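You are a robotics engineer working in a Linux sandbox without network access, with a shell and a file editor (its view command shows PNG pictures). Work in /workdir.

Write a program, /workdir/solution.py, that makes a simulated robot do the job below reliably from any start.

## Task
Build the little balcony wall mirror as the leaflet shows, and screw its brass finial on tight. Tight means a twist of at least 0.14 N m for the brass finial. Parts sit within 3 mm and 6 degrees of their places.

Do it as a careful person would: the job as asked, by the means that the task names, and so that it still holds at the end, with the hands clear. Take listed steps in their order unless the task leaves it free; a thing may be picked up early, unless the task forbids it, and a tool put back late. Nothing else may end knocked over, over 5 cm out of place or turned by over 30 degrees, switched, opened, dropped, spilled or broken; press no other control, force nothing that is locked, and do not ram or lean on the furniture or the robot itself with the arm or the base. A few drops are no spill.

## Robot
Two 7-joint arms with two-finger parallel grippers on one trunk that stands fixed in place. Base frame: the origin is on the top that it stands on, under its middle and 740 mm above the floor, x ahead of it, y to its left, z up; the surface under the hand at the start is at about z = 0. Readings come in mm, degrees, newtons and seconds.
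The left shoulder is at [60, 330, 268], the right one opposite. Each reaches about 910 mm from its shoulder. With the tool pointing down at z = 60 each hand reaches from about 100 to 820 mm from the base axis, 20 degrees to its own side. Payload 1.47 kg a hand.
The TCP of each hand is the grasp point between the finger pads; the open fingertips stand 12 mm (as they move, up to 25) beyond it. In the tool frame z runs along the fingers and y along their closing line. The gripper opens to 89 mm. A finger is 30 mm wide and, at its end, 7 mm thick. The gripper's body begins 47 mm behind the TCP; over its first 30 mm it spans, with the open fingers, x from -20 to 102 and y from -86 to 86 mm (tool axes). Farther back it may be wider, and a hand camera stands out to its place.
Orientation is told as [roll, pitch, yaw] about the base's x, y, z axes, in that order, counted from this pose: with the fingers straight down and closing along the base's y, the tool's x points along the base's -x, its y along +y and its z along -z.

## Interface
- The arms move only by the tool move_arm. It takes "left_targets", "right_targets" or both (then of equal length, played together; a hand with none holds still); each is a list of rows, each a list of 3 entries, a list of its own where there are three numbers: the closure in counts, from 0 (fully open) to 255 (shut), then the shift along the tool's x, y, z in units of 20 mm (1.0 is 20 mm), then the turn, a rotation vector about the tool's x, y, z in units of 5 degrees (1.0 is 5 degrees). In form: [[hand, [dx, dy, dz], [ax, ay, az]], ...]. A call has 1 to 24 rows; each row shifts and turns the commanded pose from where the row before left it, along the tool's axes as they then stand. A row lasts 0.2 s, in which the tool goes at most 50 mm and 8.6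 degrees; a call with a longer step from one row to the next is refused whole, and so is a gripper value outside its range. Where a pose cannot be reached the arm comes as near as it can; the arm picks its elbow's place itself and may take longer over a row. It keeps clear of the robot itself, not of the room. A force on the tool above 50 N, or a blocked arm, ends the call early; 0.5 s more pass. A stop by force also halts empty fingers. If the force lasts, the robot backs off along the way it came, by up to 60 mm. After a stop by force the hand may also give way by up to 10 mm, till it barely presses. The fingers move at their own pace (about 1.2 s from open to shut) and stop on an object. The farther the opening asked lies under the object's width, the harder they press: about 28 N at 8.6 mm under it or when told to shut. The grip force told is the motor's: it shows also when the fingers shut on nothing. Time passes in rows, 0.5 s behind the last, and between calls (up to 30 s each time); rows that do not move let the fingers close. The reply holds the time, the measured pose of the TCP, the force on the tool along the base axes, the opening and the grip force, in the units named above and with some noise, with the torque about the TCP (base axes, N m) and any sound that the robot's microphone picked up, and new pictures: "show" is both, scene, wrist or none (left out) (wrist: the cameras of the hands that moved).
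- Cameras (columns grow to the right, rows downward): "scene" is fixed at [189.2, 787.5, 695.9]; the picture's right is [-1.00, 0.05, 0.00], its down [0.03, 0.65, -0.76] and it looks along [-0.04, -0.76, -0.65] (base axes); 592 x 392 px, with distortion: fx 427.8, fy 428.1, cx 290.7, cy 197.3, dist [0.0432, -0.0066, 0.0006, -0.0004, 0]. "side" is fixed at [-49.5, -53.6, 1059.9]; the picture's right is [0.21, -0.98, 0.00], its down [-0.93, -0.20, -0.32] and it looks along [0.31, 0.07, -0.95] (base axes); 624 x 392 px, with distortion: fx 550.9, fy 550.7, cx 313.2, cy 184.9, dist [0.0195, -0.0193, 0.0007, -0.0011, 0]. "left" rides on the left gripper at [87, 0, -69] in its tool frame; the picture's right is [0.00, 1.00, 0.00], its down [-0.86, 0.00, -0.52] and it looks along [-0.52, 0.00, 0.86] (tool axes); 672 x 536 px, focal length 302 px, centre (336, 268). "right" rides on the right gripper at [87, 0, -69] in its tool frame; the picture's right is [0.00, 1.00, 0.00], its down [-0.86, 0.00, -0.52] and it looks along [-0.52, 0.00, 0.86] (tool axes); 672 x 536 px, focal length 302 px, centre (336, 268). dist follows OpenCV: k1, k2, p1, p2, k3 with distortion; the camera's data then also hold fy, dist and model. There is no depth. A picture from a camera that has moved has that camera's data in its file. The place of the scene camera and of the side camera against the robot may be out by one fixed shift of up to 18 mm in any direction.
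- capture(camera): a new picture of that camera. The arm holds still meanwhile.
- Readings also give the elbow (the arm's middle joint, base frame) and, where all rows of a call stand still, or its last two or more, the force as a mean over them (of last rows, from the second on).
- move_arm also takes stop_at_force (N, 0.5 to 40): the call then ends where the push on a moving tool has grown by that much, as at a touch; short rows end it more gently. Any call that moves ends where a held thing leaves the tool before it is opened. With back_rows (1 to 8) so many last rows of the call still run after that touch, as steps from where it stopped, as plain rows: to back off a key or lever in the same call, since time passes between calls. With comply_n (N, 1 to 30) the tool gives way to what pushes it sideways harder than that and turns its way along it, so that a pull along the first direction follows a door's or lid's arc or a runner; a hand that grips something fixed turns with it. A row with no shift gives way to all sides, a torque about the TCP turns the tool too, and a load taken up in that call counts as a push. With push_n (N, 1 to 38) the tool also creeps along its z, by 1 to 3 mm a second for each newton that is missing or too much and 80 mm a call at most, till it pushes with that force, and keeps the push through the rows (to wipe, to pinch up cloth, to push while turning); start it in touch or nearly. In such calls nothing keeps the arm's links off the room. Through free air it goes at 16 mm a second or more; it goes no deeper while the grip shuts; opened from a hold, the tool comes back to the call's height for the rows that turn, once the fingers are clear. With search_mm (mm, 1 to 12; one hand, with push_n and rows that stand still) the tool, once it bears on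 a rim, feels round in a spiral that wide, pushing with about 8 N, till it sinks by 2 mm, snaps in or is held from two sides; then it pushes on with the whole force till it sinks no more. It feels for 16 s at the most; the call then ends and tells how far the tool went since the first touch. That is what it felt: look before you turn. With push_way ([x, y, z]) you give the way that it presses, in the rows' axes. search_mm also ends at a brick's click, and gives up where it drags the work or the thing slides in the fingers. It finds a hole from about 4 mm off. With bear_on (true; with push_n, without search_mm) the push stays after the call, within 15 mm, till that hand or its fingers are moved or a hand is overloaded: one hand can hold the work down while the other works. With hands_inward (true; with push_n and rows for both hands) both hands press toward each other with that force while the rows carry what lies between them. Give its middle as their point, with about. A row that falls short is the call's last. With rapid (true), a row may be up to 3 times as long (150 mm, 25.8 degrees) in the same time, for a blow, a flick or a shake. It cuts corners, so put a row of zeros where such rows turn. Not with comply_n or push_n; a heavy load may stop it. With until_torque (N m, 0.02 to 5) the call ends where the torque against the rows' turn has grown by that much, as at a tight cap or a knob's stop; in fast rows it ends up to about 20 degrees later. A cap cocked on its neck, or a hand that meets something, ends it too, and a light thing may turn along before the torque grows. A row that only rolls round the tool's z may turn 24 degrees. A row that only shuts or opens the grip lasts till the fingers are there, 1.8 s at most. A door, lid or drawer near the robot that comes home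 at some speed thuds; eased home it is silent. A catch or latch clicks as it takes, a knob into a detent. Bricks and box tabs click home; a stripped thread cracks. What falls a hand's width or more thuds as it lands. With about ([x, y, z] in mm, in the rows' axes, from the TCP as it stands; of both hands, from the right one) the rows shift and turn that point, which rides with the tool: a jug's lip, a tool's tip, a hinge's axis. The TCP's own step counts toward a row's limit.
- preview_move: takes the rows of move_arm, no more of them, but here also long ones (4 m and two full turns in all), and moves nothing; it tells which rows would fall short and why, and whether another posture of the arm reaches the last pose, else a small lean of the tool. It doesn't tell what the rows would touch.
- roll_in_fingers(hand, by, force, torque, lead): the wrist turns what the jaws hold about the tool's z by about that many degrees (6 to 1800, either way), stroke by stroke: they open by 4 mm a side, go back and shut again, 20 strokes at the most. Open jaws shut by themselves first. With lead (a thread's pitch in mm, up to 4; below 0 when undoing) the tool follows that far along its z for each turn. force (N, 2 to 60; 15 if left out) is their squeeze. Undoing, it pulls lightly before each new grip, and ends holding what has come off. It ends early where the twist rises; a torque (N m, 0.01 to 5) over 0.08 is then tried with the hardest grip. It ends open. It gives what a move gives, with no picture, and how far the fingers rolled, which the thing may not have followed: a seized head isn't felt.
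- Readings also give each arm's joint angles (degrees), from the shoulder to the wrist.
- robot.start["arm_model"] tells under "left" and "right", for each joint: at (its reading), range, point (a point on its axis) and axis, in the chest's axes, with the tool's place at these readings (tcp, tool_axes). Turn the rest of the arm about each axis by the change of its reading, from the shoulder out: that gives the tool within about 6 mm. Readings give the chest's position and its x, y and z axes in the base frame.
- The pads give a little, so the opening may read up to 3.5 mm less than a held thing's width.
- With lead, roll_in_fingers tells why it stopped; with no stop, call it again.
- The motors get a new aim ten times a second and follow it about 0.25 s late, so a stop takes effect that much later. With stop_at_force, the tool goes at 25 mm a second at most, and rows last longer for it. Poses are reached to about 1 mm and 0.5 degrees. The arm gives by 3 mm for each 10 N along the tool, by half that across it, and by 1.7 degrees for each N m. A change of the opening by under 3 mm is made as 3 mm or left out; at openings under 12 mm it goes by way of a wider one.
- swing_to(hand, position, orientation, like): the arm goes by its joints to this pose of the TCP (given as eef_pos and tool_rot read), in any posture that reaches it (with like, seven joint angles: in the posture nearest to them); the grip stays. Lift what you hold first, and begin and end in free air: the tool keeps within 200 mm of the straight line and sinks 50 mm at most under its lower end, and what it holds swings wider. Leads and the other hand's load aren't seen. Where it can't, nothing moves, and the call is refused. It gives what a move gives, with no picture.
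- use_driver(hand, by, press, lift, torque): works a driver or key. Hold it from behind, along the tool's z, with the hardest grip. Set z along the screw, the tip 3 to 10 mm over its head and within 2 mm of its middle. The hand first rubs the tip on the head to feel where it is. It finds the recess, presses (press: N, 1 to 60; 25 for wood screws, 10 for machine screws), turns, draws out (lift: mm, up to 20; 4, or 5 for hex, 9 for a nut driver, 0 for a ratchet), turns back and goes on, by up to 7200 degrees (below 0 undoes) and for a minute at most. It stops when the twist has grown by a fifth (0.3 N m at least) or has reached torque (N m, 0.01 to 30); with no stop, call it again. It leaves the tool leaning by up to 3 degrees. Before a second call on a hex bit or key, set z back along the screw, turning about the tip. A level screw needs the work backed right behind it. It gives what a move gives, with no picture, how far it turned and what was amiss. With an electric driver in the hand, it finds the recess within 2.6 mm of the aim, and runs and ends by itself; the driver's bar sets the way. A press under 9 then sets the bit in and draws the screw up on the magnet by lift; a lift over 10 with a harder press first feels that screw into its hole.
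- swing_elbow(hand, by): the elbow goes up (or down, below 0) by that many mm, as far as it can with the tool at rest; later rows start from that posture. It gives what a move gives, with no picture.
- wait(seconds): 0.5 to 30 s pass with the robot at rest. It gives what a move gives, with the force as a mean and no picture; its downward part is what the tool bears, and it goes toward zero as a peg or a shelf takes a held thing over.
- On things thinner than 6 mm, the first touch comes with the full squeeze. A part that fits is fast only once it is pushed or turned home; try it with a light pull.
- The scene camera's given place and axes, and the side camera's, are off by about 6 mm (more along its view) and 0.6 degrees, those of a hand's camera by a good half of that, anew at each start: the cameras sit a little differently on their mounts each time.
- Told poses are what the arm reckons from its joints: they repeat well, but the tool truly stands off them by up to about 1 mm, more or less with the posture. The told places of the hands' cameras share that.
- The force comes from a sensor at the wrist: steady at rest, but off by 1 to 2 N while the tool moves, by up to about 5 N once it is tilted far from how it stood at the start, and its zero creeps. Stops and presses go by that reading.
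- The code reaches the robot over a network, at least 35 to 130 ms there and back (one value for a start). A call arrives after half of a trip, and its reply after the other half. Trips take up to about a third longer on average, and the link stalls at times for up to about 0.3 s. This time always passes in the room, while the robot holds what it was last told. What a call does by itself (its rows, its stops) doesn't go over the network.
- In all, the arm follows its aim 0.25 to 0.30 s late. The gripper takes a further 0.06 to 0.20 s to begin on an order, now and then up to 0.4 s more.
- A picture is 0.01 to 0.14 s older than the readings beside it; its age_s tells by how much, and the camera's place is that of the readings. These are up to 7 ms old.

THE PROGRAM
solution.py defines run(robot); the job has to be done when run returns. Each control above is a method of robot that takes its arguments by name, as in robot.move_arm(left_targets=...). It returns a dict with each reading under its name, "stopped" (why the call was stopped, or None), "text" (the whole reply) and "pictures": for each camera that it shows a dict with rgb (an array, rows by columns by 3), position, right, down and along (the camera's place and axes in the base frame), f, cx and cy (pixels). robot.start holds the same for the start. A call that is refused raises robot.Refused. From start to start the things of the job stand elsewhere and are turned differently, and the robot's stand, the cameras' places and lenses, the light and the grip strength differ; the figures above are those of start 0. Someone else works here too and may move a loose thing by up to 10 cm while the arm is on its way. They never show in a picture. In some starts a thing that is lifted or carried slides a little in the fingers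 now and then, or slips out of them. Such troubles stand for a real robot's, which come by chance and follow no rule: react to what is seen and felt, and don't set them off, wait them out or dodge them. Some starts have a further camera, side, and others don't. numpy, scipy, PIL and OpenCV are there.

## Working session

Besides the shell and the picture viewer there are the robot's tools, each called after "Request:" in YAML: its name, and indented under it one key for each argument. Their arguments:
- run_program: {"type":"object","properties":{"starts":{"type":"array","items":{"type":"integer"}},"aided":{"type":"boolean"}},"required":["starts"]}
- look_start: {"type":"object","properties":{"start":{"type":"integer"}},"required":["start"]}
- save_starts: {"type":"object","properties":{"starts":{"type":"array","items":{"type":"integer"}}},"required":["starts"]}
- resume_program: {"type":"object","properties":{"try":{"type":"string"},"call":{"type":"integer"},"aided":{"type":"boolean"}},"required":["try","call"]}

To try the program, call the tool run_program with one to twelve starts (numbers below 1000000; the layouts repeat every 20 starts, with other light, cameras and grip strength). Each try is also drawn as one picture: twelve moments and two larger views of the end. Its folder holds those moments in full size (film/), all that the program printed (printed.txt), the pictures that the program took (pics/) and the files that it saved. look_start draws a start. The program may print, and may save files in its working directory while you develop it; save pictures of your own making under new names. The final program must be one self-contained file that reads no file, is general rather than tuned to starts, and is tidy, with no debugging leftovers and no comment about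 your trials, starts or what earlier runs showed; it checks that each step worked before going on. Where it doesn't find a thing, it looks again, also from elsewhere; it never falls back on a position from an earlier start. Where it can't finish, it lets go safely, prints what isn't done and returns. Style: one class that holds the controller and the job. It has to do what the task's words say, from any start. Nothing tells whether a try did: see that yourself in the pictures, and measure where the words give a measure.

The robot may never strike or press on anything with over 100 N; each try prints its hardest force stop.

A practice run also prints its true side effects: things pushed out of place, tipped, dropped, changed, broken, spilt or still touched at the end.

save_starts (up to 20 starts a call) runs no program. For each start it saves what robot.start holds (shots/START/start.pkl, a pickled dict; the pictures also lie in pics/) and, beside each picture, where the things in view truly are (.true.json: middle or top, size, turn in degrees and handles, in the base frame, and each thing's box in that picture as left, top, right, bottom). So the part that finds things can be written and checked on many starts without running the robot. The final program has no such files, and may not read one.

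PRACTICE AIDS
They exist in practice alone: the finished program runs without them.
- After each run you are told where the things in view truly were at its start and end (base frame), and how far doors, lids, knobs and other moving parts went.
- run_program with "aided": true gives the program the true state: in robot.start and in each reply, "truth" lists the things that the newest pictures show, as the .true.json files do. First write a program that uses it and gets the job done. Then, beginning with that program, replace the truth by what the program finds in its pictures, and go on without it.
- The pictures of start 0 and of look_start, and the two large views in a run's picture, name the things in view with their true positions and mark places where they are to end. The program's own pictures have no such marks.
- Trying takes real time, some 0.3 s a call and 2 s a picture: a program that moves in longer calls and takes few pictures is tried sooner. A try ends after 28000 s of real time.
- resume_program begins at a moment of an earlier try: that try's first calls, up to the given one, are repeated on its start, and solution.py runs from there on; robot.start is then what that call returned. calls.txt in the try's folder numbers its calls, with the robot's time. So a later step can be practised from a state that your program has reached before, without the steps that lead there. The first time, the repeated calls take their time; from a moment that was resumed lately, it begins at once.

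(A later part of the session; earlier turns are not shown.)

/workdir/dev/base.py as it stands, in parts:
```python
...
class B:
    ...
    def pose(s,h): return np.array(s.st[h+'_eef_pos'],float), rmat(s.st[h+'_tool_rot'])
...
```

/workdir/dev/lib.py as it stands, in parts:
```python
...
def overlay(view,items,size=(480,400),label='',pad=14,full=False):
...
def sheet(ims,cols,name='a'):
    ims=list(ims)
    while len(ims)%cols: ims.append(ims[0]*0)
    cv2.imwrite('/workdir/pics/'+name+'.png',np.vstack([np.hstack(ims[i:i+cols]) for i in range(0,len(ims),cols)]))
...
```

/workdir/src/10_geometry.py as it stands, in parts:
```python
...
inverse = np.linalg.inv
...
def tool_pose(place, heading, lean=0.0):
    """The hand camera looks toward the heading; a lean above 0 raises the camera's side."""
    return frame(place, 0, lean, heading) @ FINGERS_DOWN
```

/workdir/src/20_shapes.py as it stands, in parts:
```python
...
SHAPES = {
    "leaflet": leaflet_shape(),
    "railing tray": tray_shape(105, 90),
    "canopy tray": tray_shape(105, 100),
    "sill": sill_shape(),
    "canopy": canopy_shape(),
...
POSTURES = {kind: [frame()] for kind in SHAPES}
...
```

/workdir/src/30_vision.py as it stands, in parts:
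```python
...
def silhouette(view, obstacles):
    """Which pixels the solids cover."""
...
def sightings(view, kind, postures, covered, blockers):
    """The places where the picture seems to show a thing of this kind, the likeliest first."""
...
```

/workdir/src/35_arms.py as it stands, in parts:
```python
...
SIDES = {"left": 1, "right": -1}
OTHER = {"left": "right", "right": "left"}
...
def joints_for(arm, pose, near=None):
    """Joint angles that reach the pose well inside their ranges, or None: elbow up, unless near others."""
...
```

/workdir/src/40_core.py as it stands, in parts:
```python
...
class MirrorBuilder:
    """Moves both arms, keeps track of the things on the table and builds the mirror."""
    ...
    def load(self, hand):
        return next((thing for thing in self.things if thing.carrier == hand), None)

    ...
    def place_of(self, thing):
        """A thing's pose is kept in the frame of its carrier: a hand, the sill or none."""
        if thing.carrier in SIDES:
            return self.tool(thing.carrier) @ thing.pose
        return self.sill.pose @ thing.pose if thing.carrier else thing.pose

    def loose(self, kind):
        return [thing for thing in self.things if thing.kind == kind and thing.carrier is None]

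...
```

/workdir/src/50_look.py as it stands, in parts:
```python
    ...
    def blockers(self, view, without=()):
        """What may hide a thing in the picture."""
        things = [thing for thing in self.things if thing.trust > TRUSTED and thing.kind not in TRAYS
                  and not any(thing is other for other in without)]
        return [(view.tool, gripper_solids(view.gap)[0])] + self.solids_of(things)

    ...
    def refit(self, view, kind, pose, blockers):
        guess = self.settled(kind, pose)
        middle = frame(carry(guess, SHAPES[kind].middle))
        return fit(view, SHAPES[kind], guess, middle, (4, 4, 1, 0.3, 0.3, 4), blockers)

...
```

```bash
cd /workdir && cat runs/010_start{0,2,5}/log.txt
```

```text
#4 review right 5.6s: rait:0.73 cant:0.98(e7,1) sils:0.83(e8,1) canc:0.62(e9,1) finf:0.82(e7,0)
#6 review right 5.7s: rait:0.70 cant:0.95(e9,1) finf:0.82(e7,0) sils:0.92(e7,1) canc:0.89(e9,0)
#9 review right 2.8s: rait:0.83 cant:0.94(e9,1) sils:0.87(e7,1) canc:0.98(e9,1) finf:0.80(e7,0)
#12 review right 5.0s: rait:0.96 cant:1.00(e7,1) sils:0.83(e8,1) canc:0.41(e9,1) finf:0.75(e7,0)
#14 review right 4.0s: rait:0.71 cant:0.95(e9,1) canc:0.89(e9,1) finf:0.75(e7,0) sils:0.91(e7,1)
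#17 review right 2.8s: rait:0.88 cant:0.91(e9,1) canc:0.99(e9,1) sils:0.89(e7,1) finf:0.81(e7,0)
#20 review right 3.0s: rait:0.87 cant:0.91(e9,0) sils:0.78(e10,1) finf:0.81(e7,0) canc:0.69(e9,0)
#22 review right 3.9s: rait:0.92 cant:0.90 sils:0.92(e8,1) finf:0.81(e7,0) canc:0.92(e11,1) lonr:0.80(e14,-0) pilp:0.71(e15,0) pilp:0.64(e13,0)
#24 review right 0.8s: rait:0.82 cant:0.83(e7,1) sils:0.86(e6,1) finf:0.81(e7,0) canc:0.73(e8,1) lonr:0.80(e14,-0) pilp:0.71(e15,0) pilp:0.64(e13,0)
#26 review right 2.9s: rait:0.91 cant:0.94(e6,1) sils:0.89(e7,1) finf:0.81(e7,0) lonr:0.80(e14,-0) canc:0.22(e8,1) pilp:0.71(e15,0) pilp:0.64(e13,0)
#28 review right 3.4s: rait:0.70 cant:0.96 sils:0.79(e7,1) finf:0.81(e7,0) lonr:0.73(e9,-0) leal:0.73 canc:0.33(e8,1) shor:0.77(e9,-0) pilp:0.78(e8,0) pilp:0.71(e15,0)
#30 review right 3.8s: rait:0.70(e597,0) cant:0.96(e7,0) finf:0.87(e9,0) lonr:0.91(e8,-0) leal:0.73 sils:0.93(e8,1) canc:0.33(e8,1) shor:0.89(e8,0) shor:0.72(e34,-4) pilp:0.82(e7,0) pilp:0.71(e15,0)
#32 review right 3.7s: finf:0.87(e9,0) lonr:0.78(e9,-0) leal:0.73 sils:0.94(e8,1) canc:0.97(e10,1) rait:0.76 cant:0.72(e9,-89) shor:0.91(e9,0) shor:0.39(e34,-4) pilp:0.76(e10,0) pilp:0.70(e9,0) domd:0.90(e8,0)
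#34 review right 3.1s: lonr:0.78(e9,-0) leal:0.73 sils:0.90(e7,1) canc:0.97(e10,1) rait:0.76 pilp:0.76(e10,0) pilp:0.70(e9,0) domd:0.91(e5,0) cant:0.95(e10,1) shor:0.96(e11,0) shor:0.65(e5,3) finf:0.94(e4,0)
#36 review right 1.3s: lonr:0.78(e9,-0) leal:0.73 sils:0.85(e7,1) rait:0.76(e7,-1) pilp:0.76(e10,0) pilp:0.70(e9,0) domd:0.92(e6,0) cant:0.78 finf:0.94(e4,0) canc:0.27(e10,1) shor:0.96(e11,0) shor:0.65(e5,3)
#38 review right 4.3s: lonr:0.89(e5,0) leal:0.73 sils:0.90(e7,1) domd:0.89(e9,0) cant:0.88 shor:0.96(e11,0) shor:0.96(e6,-0) rait:0.98(e11,0) canc:0.56(e4,1) pilp:0.84(e7,0) pilp:0.76(e10,0) finf:0.93(e10,0)
calibrated right [2.72, 3.45, 3.21, -0.09, 0.4, 0.14] sill [293.5  -0.2   0. ] y111.7 t0.0
#41 review left 0.3s: lonr:0.78(e3,-0) leal:0.73 sils:0.91 domd:0.86(e4,0) cant:0.91 shor:0.73(e4,0) shor:0.96(e6,-0) rait:0.80(e3,-0) canc:0.87 pilp:0.76(e4,0) pilp:0.81(e6,0) finf:0.93(e10,0)
#43 review left 1.1s: lonr:0.78(e3,-0) leal:0.73 sils:0.88 domd:0.91(e3,0) cant:0.97 shor:0.73(e4,0) shor:0.96(e6,-0) rait:0.80 pilp:0.76(e4,0) pilp:0.81(e6,0) finf:0.82(e3,0) canc:0.54(e4,0)
#45 review left 0.7s: lonr:0.79(e3,-0) leal:0.73 sils:0.92 domd:0.91(e3,0) cant:0.96 shor:0.73(e4,0) shor:0.96(e6,-0) rait:0.90 finf:0.82(e3,0) canc:0.91 pilp:0.88(e6,0) pilp:0.69(e5,0)
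#47 review left 0.3s: lonr:0.79(e3,-0) leal:0.73 sils:0.89 domd:0.87(e4,0) cant:0.96 shor:0.73(e4,0) shor:0.96(e6,-0) rait:0.90(e3,-1) finf:0.84 canc:0.91 pilp:0.88(e6,0) pilp:0.69(e5,0)
#49 review left 0.6s: lonr:0.74(e5,-1) leal:0.73 sils:0.79(e3,0) domd:0.87(e4,0) cant:0.96 rait:0.91 finf:0.84 canc:0.81(e4,0) shor:0.73(e4,0) pilp:0.88(e6,0) pilp:0.69(e5,0)
#51 review left 1.5s: lonr:0.89(e3,-0) leal:0.73 sils:0.89 domd:0.90(e3,0) cant:0.98(e4,0) rait:0.98(e4,-0) finf:0.90 canc:0.89(e4,0) pilp:0.88(e6,0) pilp:0.84 shor:0.90 shor:0.78(e15,178)
calibrated left [-1.25, -0.71, 0.05, 0.21, 0.18, 0.1] sill [293.   1.   0.] y111.5 t0.0
long railing [326.4 334.1   5.1] y88.8 t0.1 0.89 0.0
leaflet [ 487.8 -223.6    3.2] y-96.2 t58.3 0.73 0.0
sill [293.   1.   0.] y111.5 t0.0 0.89 0.0
dome [ 249.2 -237.4    4.1] y15.0 t0.1 0.9 0.0
canopy tray [ 320.4 -260.8   -0.3] y89.3 t0.2 0.98 0.0
railing tray [271.6 330.4  -1.5] y88.9 t0.1 0.98 0.0
finial [ 117.2 -173.4    9.1] y-151.4 t90.0 0.9 0.0
canopy [ 365.6 -260.2    7.4] y-90.6 t0.4 0.89 3.82
pillar [209.1 379.4   6.3] y-3.0 t0.1 0.88 0.0
pillar [212.6 296.6   6.6] y3.0 t0.1 0.84 0.0
short railing [265.6 287.    5.1] y-91.0 t0.2 0.9 0.47
short railing [266.2 300.2   4.9] y87.0 t0.1 0.78 0.0
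#3 review right 4.9s: rait:0.71 cant:0.92(e5,0) sils:0.97 canc:0.64(e4,0) finf:0.86
#5 review right 5.2s: cant:0.93(e4,0) sils:0.91(e4,0) finf:0.86 rait:0.58 canc:0.56
#8 review right 2.3s: cant:0.99(e5,0) sils:1.00(e4,0) finf:0.85 rait:0.72 canc:0.81(e4,0) domd:0.99
#11 review right 1.6s: cant:0.94(e5,0) sils:0.96 finf:0.85(e3,0) rait:0.71 domd:0.99 leal:0.61 canc:0.65(e4,0)
#13 review right 3.7s: cant:0.94(e5,0) sils:0.92(e3,0) rait:0.71(e586,10) domd:0.88(e3,0) leal:0.61 canc:0.65(e4,0) lonr:0.73(e60,0) pilp:0.81(e6,0) pilp:0.79(e5,0) finf:0.67(e3,0)
#15 review right 5.6s: cant:0.98(e3,0) sils:0.93(e3,0) domd:0.92(e3,0) canc:0.98 leal:0.61 rait:0.96(e585,10) lonr:0.79(e6,0) shor:0.80(e6,1) shor:0.80(e6,1) pilp:0.74(e6,0) pilp:0.65(e6,0) finf:0.67(e3,0)
#17 review right 1.0s: cant:0.98(e3,0) sils:0.88(e3,0) domd:0.92(e3,0) canc:0.98 rait:0.96(e585,10) lonr:0.79(e6,0) shor:0.80(e6,1) shor:0.79(e5,0) finf:0.81(e3,0) leal:0.61 pilp:0.74(e6,0) pilp:0.65(e6,0)
#19 review right 2.8s: cant:1.00 sils:0.80(e3,0) domd:0.94(e5,0) rait:0.95(e583,10) shor:0.80(e6,1) shor:0.78(e6,0) finf:0.81(e3,0) leal:0.85 canc:0.62(e3,1) lonr:0.62(e5,0) pilp:0.74(e6,0) pilp:0.65(e6,0)
#21 review right 0.3s: cant:0.86(e6,0) sils:0.88(e4,-0) domd:0.94(e5,0) rait:0.95(e583,10) shor:0.94(e5,0) shor:0.92(e5,0) finf:0.78(e4,0) leal:0.85 canc:0.94(e3,0) lonr:0.92(e5,0) pilp:0.86(e5,0) pilp:0.77(e5,0)
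calibrated right [0.71, 0.22, -2.92, 0.01, -0.18, -0.01] sill [245.7  90.2  -0.1] y79.0 t0.0
#24 review left 2.3s: cant:0.99 sils:0.89(e8,0) domd:0.95(e11,0) rait:0.72(e588,10) shor:0.74(e9,1) shor:0.79(e9,1) finf:0.78(e4,0) leal:0.85 lonr:0.85(e8,1) canc:0.62(e11,0) pilp:0.74(e8,0) pilp:0.60(e8,0)
#26 review left 1.1s: cant:0.76(e10,0) sils:0.89(e7,0) domd:0.90(e12,0) rait:0.77(e583,10) finf:0.81(e10,0) leal:0.85 lonr:0.85(e8,1) canc:0.85(e9,0) shor:0.74(e9,1) shor:0.62(e5,3) pilp:0.74(e8,0) pilp:0.60(e8,0)
#28 review left 0.3s: cant:1.00 sils:0.94(e6,0) domd:0.90(e12,0) rait:0.97(e584,10) finf:0.81(e10,0) leal:0.85 lonr:0.79(e6,1) canc:0.97(e7,0) shor:0.77(e6,1) shor:0.77(e6,1) pilp:0.75(e6,0) pilp:0.74(e6,0)
#30 review left 2.2s: cant:1.00(e8,1) sils:0.88(e6,0) domd:0.95(e6,0) rait:0.97(e584,10) leal:0.85 lonr:0.79(e6,1) canc:0.97(e7,0) shor:0.77(e6,1) shor:0.68(e7,3) pilp:0.74(e6,0) pilp:0.57(e7,0) finf:0.78(e6,0)
#32 review left 0.4s: cant:1.00(e8,1) sils:0.86(e5,1) domd:0.95(e6,0) rait:0.97 leal:0.85 lonr:0.74(e8,1) canc:0.97(e7,0) shor:0.77(e6,1) shor:0.89(e7,0) finf:0.78(e6,0) pilp:0.74(e6,0) pilp:0.57(e7,0)
#34 review left 4.9s: sils:0.89(e6,0) domd:0.89(e8,0) rait:0.84(e580,10) leal:0.85 lonr:0.91(e9,1) shor:0.81(e7,1) shor:0.93(e8,1) cant:0.94(e8,0) canc:0.48(e7,0) pilp:0.83(e10,0) pilp:0.52(e10,0) finf:0.80(e14,0)
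calibrated left [-3.26, 2.85, -3.82, -0.13, -0.18, 0.1] sill [245.2  91.8   0.1] y79.2 t0.0
sill [245.2  91.8   0.1] y79.2 t0.0 0.89 0.0
dome [  41.1 -200.5   -0.9] y-15.0 t0.1 0.89 0.0
railing tray [ 255.6 -215.9   -0.1] y89.2 t0.0 0.84 0.0
leaflet [ 402.2 -251.3    0.7] y-94.2 t58.4 0.85 0.0
long railing [296.6 360.1   0.9] y79.6 t0.2 0.91 0.0
short railing [245.4 411.6   0.1] y-100.3 t0.1 0.81 0.24
short railing [228.9 323.7   0.4] y-100.4 t0.1 0.93 0.45
canopy tray [ 264.2 -215.6   -6.1] y89.1 t0.7 0.94 0.0
canopy [ 317.5 -221.8    3.5] y-90.6 t0.6 0.48 2.4
pillar [177.9 342.2   1.7] y-6.0 t0.1 0.83 0.0
pillar [194.1 405.8   1.5] y2.0 t0.0 0.52 0.0
finial [ 125.8 -148.1   -0.5] y-3.0 t0.1 0.8 0.0
#3 review right 5.3s: leal:0.58 rait:0.50 cant:1.00(e9,0) sils:0.61(e5,-1) canc:0.53(e7,-1) domd:0.89
#5 review right 7.3s: cant:0.88(e7,0) domd:0.98(e9,0) leal:0.58 rait:0.50 sils:0.66(e11,1) canc:0.62(e4,0) finf:0.58(e5,0)
#8 review right 3.4s: cant:0.94(e9,0) domd:0.99(e7,0) leal:0.58 rait:0.65 sils:0.61(e14,0) canc:0.53(e6,-0) finf:0.64(e6,0)
#12 review right 4.1s: cant:0.94 domd:0.85(e3,0) sils:0.91(e8,-0) leal:0.58 rait:0.68(e9,-0) canc:0.53(e6,-0) lonr:0.88(e64,-0) finf:0.64(e6,0)
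#14 review right 5.2s: cant:0.76 domd:0.88(e6,0) sils:0.85(e8,0) canc:0.82 leal:0.58 rait:0.57(e554,85) lonr:0.73(e7,-0) shor:0.76(e8,1) shor:0.71(e7,1) pilp:0.51(e7,0) finf:0.64(e6,0)
#16 review right 2.4s: cant:0.76(e6,1) sils:0.85(e7,0) canc:0.82 lonr:0.73(e7,-0) shor:0.76(e8,1) shor:0.79(e6,180) leal:0.58 rait:0.57(e554,85) pilp:0.62(e7,0) domd:0.27(e6,0) finf:0.64(e6,0)
#18 review right 3.3s: cant:0.90 sils:0.80(e8,0) lonr:0.72(e5,-1) shor:0.76(e8,1) shor:0.81(e6,-1) rait:0.71(e543,85) domd:0.92(e11,0) leal:0.58 canc:0.54(e14,0) pilp:0.34(e7,0) finf:0.64(e6,0)
#20 review right 6.6s: sils:0.84(e8,-0) shor:0.88(e7,-1) shor:0.78(e6,1) domd:0.77(e6,0) leal:0.58 rait:0.71(e7,-0) cant:0.73(e564,-85) canc:0.58(e12,0) lonr:0.67(e8,-1) pilp:0.44(e7,0) finf:0.64(e6,0)
calibrated right [-2.19, 2.18, -7.52, -0.41, -0.05, -0.05] sill [267.2  94.2  -0. ] y-175.0 t0.0
#23 review left 3.2s: sils:0.81(e6,0) shor:0.78(e5,0) shor:0.82(e5,-0) domd:0.92(e13,0) rait:0.78(e5,-0) lonr:0.74(e6,-0) leal:0.58 cant:0.92 canc:0.54(e5,-1) pilp:0.68(e6,0) pilp:0.68(e6,0) finf:0.64(e6,0)
#25 review left 3.2s: sils:0.85(e4,-0) shor:0.78(e5,0) shor:0.92(e4,-0) domd:0.90(e9,0) rait:0.91(e5,-0) lonr:0.74(e6,-0) cant:0.92(e7,0) leal:0.58 canc:0.43(e5,-1) pilp:0.68(e6,0) pilp:0.53(e4,0) finf:0.64(e6,0)
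#27 review left 4.2s: sils:0.83(e4,0) shor:0.74(e4,0) shor:0.79(e4,0) domd:0.90(e9,0) rait:0.78(e5,-0) lonr:0.76(e4,-0) cant:1.00 leal:0.58 canc:0.42(e5,-1) pilp:0.63(e4,0) pilp:0.58(e4,0) finf:0.64(e6,0)
#29 review left 1.4s: sils:0.88(e3,0) shor:0.74(e4,0) shor:0.92(e3,-0) domd:0.88(e5,0) rait:0.96(e4,-0) lonr:0.77(e3,-0) cant:1.00 leal:0.58 canc:0.42(e5,-1) pilp:0.69(e4,0) pilp:0.58(e4,0) finf:0.64(e6,0)
#31 review left 2.0s: sils:0.80(e3,-0) domd:0.88(e5,0) rait:0.90(e3,-1) lonr:0.70(e9,-0) cant:1.00(e6,0) pilp:0.75(e12,0) pilp:0.70(e5,0) leal:0.58 canc:0.42(e5,-1) shor:0.70(e9,-1) shor:0.74(e4,0) finf:0.64(e6,0)
#33 review left 3.2s: sils:0.89(e4,0) domd:0.89(e5,0) rait:0.95(e3,-0) cant:1.00(e4,-0) canc:0.81(e5,0) shor:0.79(e4,-0) shor:0.92(e5,-0) leal:0.58 lonr:0.70(e8,-0) pilp:0.76(e5,0) pilp:0.58(e4,0) finf:0.64(e6,0)
calibrated left [-0.38, 0.22, 1.86, 0.56, -0.23, 0.01] sill [268.3  94.    0. ] y-175.1 t0.0
sill [268.3  94.    0. ] y-175.1 t0.0 0.89 0.0
dome [ 121.4 -193.3   -0.7] y-10.0 t0.1 0.89 0.0
railing tray [282.2 320.9   1.8] y94.8 t0.4 0.95 0.0
canopy tray [ 314.  -249.4   -0.4] y89.9 t0.2 1.0 0.0
canopy [ 359.  -247.6    7.9] y-90.0 t0.4 0.81 1.38
short railing [281.  274.1   5.5] y-85.2 t0.1 0.79 0.53
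short railing [273.1 370.5   5.8] y-85.4 t0.1 0.92 0.33
leaflet [ 489.9 -211.5   -1.4] y-96.1 t58.2 0.58 0.0
long railing [338.9 328.8   1.3] y94.9 t0.4 0.7 0.0
pillar [220.7 359.1   6.5] y0.0 t0.5 0.76 0.0
pillar [227.4 278.    6.7] y16.0 t0.4 0.58 0.0
finial [ 249.2 -311.1    4.8] y-6.0 t0.0 0.64 0.0
```

```bash
cd /workdir && cat > dev/lib2.py <<'E'
import glob,pickle,sys,time
exec(compile(''.join(open(f).read() for f in sorted(glob.glob('/workdir/src/*.py'))),'all_src','exec'))
exec('def overlay'+open('/workdir/dev/lib.py').read().split('def overlay')[1].split('def loadview')[0])
np.set_printoptions(precision=2,suppress=True,linewidth=170)
def runviews(run):
    run=glob.glob('/workdir/runs/'+run)[0]
    V=pickle.load(open(run+'/views.pkl','rb')); out={}
    for n,d in V.items():
        f=run+'/pics/%03d_%s.png'%(n+1,d['hand'])
        im=cv2.imread(f)
        if im is None: continue
        rgb=im[...,::-1]
        out[n]=Record(**d,rgb=rgb,n=n,image=cv2.GaussianBlur(np.float32(rgb*d['gains']),(0,0),0.6),run=run.split('/')[-1])
    return out
def builder(v,state='before'):
    st=pickle.load(open('/workdir/shots/0/start.pkl','rb'))
    b=MirrorBuilder(Record(start=st)); b.readings.update(getattr(v,'readings',{}))
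    if not hasattr(v,'readings'):
        o=OTHER[v.hand]; b.readings[o+'_eef_pos']=[300,SIDES[o]*480,440]; b.readings[o+'_joint angles']=joints_for(b.arms[o],tool_pose((300,SIDES[o]*480,440),180))
    if state:
        L=getattr(v,state,v.before)
        sill=[p for k,p,c,t in L if k=='sill']
        for k,p,c,t in L:
            b.things.append(Record(kind=k,pose=inverse(v.tool)@p if c in SIDES else inverse(sill[0])@p if c else p,carrier=c,trust=t,lead=0.0))
    return b
def show(b,v,things,size=(480,400),label='',**k):
    return overlay(v,[(SHAPES[t.kind],b.place_of(t),b.blockers(v,[t])) for t in things],size,label,**k)
E
cat > dev/t14.py <<'E'
exec(open('/workdir/dev/lib2.py').read())
ims=[]
for run,n in (('010_start0',4),('010_start2',3),('010_start5',3)):
    v=runviews(run)[n]; b=builder(v,None); bl=b.blockers(v)
    R=sightings(v,'leaflet',POSTURES['leaflet'],silhouette(v,bl),bl)
    for r in R[:3]:
        q=b.refit(v,'leaflet',r.pose,bl); print(run,'%.2f %.2f %.2f | %.2f %.2f'%(r.score,r.match,r.seen,q.match,q.seen),r.pose[:3,3])
    ims.append(overlay(v,[(SHAPES['leaflet'],R[0].pose,bl)] if R else [],(500,400),run,full=True))
for run,n,k in (('010_start5',33,'pillar'),('010_start0',51,'pillar'),('010_start5',31,'canopy')):
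    v=runviews(run)[n]; b=builder(v,'after'); ims.append(show(b,v,b.loose(k),(500,400)))
sheet(ims,3)
E
python3 dev/t14.py
```

```text
010_start0 0.42 0.68 0.73 | 0.53 0.73 [ 495.88 -219.22   -3.99]
010_start0 0.42 0.67 0.74 | 0.53 0.73 [ 495.83 -219.19   -3.91]
010_start0 0.43 0.62 0.73 | 0.55 0.74 [ 494.   -222.75   -1.49]
010_start2 0.37 0.00 0.00 | 0.00 0.00 [ 479.42 -692.78   -0.  ][ WARN:0@0.357] global loadsave.cpp:275 findDecoder imread_('/workdir/runs/010_start0/pics/007_right.png'): can't open/read file: check file path/integrity
[ WARN:0@0.358] global loadsave.cpp:275 findDecoder imread_('/workdir/runs/010_start0/pics/010_right.png'): can't open/read file: check file path/integrity
[ WARN:0@0.358] global loadsave.cpp:275 findDecoder imread_('/workdir/runs/010_start0/pics/013_right.png'): can't open/read file: check file path/integrity
[ WARN:0@0.358] global loadsave.cpp:275 findDecoder imread_('/workdir/runs/010_start0/pics/015_right.png'): can't open/read file: check file path/integrity
[ WARN:0@0.358] global loadsave.cpp:275 findDecoder imread_('/workdir/runs/010_start0/pics/018_right.png'): can't open/read file: check file path/integrity
[ WARN:0@0.358] global loadsave.cpp:275 findDecoder imread_('/workdir/runs/010_start0/pics/021_right.png'): can't open/read file: check file path/integrity
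[ WARN:0@0.358] global loadsave.cpp:275 findDecoder imread_('/workdir/runs/010_start0/pics/023_right.png'): can't open/read file: check file path/integrity
[ WARN:0@0.358] global loadsave.cpp:275 findDecoder imread_('/workdir/runs/010_start0/pics/025_right.png'): can't open/read file: check file path/integrity
[ WARN:0@0.358] global loadsave.cpp:275 findDecoder imread_('/workdir/runs/010_start0/pics/027_right.png'): can't open/read file: check file path/integrity
[ WARN:0@0.358] global loadsave.cpp:275 findDecoder imread_('/workdir/runs/010_start0/pics/029_right.png'): can't open/read file: check file path/integrity
[ WARN:0@0.377] global loadsave.cpp:275 findDecoder imread_('/workdir/runs/010_start0/pics/033_right.png'): can't open/read file: check file path/integrity
[ WARN:0@0.377] global loadsave.cpp:275 findDecoder imread_('/workdir/runs/010_start0/pics/035_right.png'): can't open/read file: check file path/integrity
[ WARN:0@0.377] global loadsave.cpp:275 findDecoder imread_('/workdir/runs/010_start0/pics/037_right.png'): can't open/read file: check file path/integrity
[ WARN:0@0.394] global loadsave.cpp:275 findDecoder imread_('/workdir/runs/010_start0/pics/042_left.png'): can't open/read file: check file path/integrity
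[ WARN:0@0.394] global loadsave.cpp:275 findDecoder imread_('/workdir/runs/010_start0/pics/044_left.png'): can't open/read file: check file path/integrity
[ WARN:0@0.394] global loadsave.cpp:275 findDecoder imread_('/workdir/runs/010_start0/pics/046_left.png'): can't open/read file: check file path/integrity
[ WARN:0@0.394] global loadsave.cpp:275 findDecoder imread_('/workdir/runs/010_start0/pics/048_left.png'): can't open/read file: check file path/integrity
[ WARN:0@0.394] global loadsave.cpp:275 findDecoder imread_('/workdir/runs/010_start0/pics/050_left.png'): can't open/read file: check file path/integrity
[ WARN:0@0.394] global loadsave.cpp:275 findDecoder imread_('/workdir/runs/010_start0/pics/052_left.png'): can't open/read file: check file path/integrity
[ WARN:0@0.736] global loadsave.cpp:275 findDecoder imread_('/workdir/runs/010_start2/pics/006_right.png'): can't open/read file: check file path/integrity
[ WARN:0@0.736] global loadsave.cpp:275 findDecoder imread_('/workdir/runs/010_start2/pics/009_right.png'): can't open/read file: check file path/integrity
[ WARN:0@0.736] global loadsave.cpp:275 findDecoder imread_('/workdir/runs/010_start2/pics/012_right.png'): can't open/read file: check file path/integrity
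[ WARN:0@0.736] global loadsave.cpp:275 findDecoder imread_('/workdir/runs/010_start2/pics/014_right.png'): can't open/read file: check file path/integrity
[ WARN:0@0.751] global loadsave.cpp:275 findDecoder imread_('/workdir/runs/010_start2/pics/018_right.png'): can't open/read file: check file path/integrity
[ WARN:0@0.751] global loadsave.cpp:275 findDecoder imread_('/workdir/runs/010_start2/pics/020_right.png'): can't open/read file: check file path/integrity
[ WARN:0@0.770] global loadsave.cpp:275 findDecoder imread_('/workdir/runs/010_start2/pics/025_left.png'): can't open/read file: check file path/integrity
[ WARN:0@0.770] global loadsave.cpp:275 findDecoder imread_('/workdir/runs/010_start2/pics/027_left.png'): can't open/read file: check file path/integrity
[ WARN:0@0.770] global loadsave.cpp:275 findDecoder imread_('/workdir/runs/010_start2/pics/029_left.png'): can't open/read file: check file path/integrity
[ WARN:0@0.770] global loadsave.cpp:275 findDecoder imread_('/workdir/runs/010_start2/pics/031_left.png'): can't open/read file: check file path/integrity
[ WARN:0@0.770] global loadsave.cpp:275 findDecoder imread_('/workdir/runs/010_start2/pics/033_left.png'): can't open/read file: check file path/integrity
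[ WARN:0@0.770] global loadsave.cpp:275 findDecoder imread_('/workdir/runs/010_start2/pics/035_left.png'): can't open/read file: check file path/integrity
[ WARN:0@1.069] global loadsave.cpp:275 findDecoder imread_('/workdir/runs/010_start5/pics/004_right.png'): can't open/read file: check file path/integrity
[ WARN:0@1.086] global loadsave.cpp:275 findDecoder imread_('/workdir/runs/010_start5/pics/009_right.png'): can't open/read file: check file path/integrity
[ WARN:0@1.086] global loadsave.cpp:275 findDecoder imread_('/workdir/runs/010_start5/pics/013_right.png'): can't open/read file: check file path/integrity
[ WARN:0@1.104] global loadsave.cpp:275 findDecoder imread_('/workdir/runs/010_start5/pics/017_right.png'): can't open/read file: check file path/integrity
[ WARN:0@1.104] global loadsave.cpp:275 findDecoder imread_('/workdir/runs/010_start5/pics/019_right.png'): can't open/read file: check file path/integrity
[ WARN:0@1.121] global loadsave.cpp:275 findDecoder imread_('/workdir/runs/010_start5/pics/024_left.png'): can't open/read file: check file path/integrity
[ WARN:0@1.121] global loadsave.cpp:275 findDecoder imread_('/workdir/runs/010_start5/pics/026_left.png'): can't open/read file: check file path/integrity
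[ WARN:0@1.121] global loadsave.cpp:275 findDecoder imread_('/workdir/runs/010_start5/pics/028_left.png'): can't open/read file: check file path/integrity
[ WARN:0@1.137] global loadsave.cpp:275 findDecoder imread_('/workdir/runs/010_start5/pics/032_left.png'): can't open/read file: check file path/integrity
[ WARN:0@1.137] global loadsave.cpp:275 findDecoder imread_('/workdir/runs/010_start5/pics/034_left.png'): can't open/read file: check file path/integrity
Traceback (most recent call last):
  File "/workdir/dev/t14.py", line 4, in <module>
    v=runviews(run)[n]; b=builder(v,None); bl=b.blockers(v)
      ~~~~~~~~~~~~~^^^
KeyError: 3
```

View /workdir/pics/a.png

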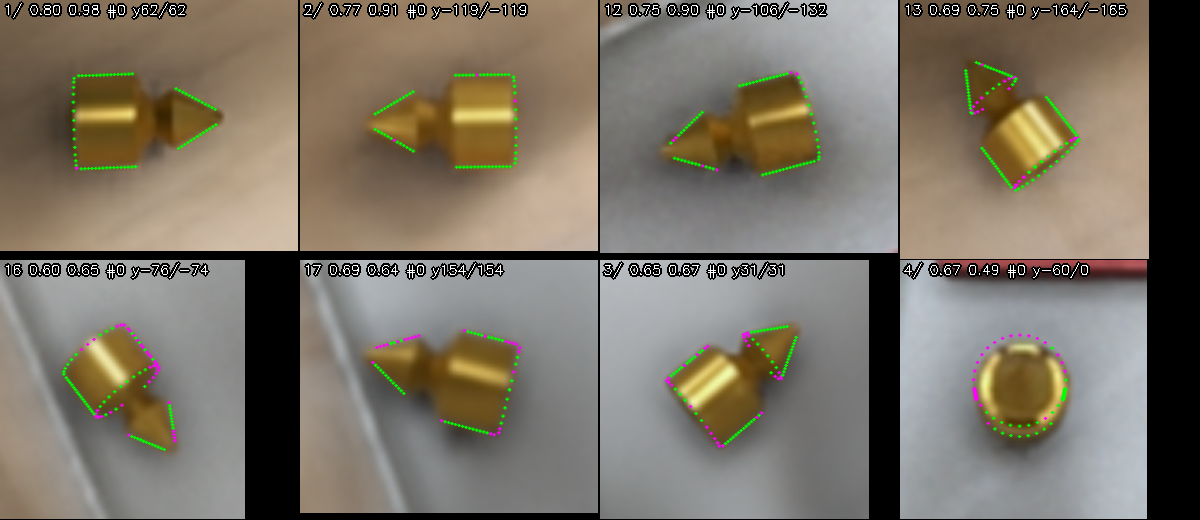

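```bash
cd /workdir && python3 - <<'E'
s=open('dev/lib2.py').read()
s=s.replace('''    for n,d in V.items():
        f=run+'/pics/%03d_%s.png'%(n+1,d['hand'])
''','''    F=sorted((f for f in glob.glob(run+'/pics/*.png') if not f.split('/')[-1].startswith('000')),key=lambda f:int(f.split('/')[-1].split('_')[0]))
    if len(F)!=len(V): print('count mismatch',len(F),len(V))
    for (n,d),f in zip(V.items(),F[-len(V):] if len(F)>len(V) else F):
        if only is not None and n not in only: continue
''').replace('def runviews(run):','def runviews(run,only=None):')
open('dev/lib2.py','w').write(s)
E
python3 dev/t14.py
```

```text
010_start0 0.42 0.68 0.73 | 0.53 0.73 [ 495.88 -219.22   -3.99]
010_start0 0.42 0.67 0.74 | 0.53 0.73 [ 495.83 -219.19   -3.91]
010_start0 0.43 0.62 0.73 | 0.55 0.74 [ 494.   -222.75   -1.49]
010_start2 0.37 0.00 0.00 | 0.00 0.00 [ 479.42 -692.78   -0.  ]
010_start5 0.47 0.62 0.71 | 0.58 0.70 [ 490.79 -211.31   -2.71]
010_start5 0.46 0.62 0.71 | 0.58 0.70 [ 490.78 -211.32   -2.7 ]
010_start5 0.47 0.62 0.71 | 0.58 0.70 [ 490.8  -211.39   -2.75]
```

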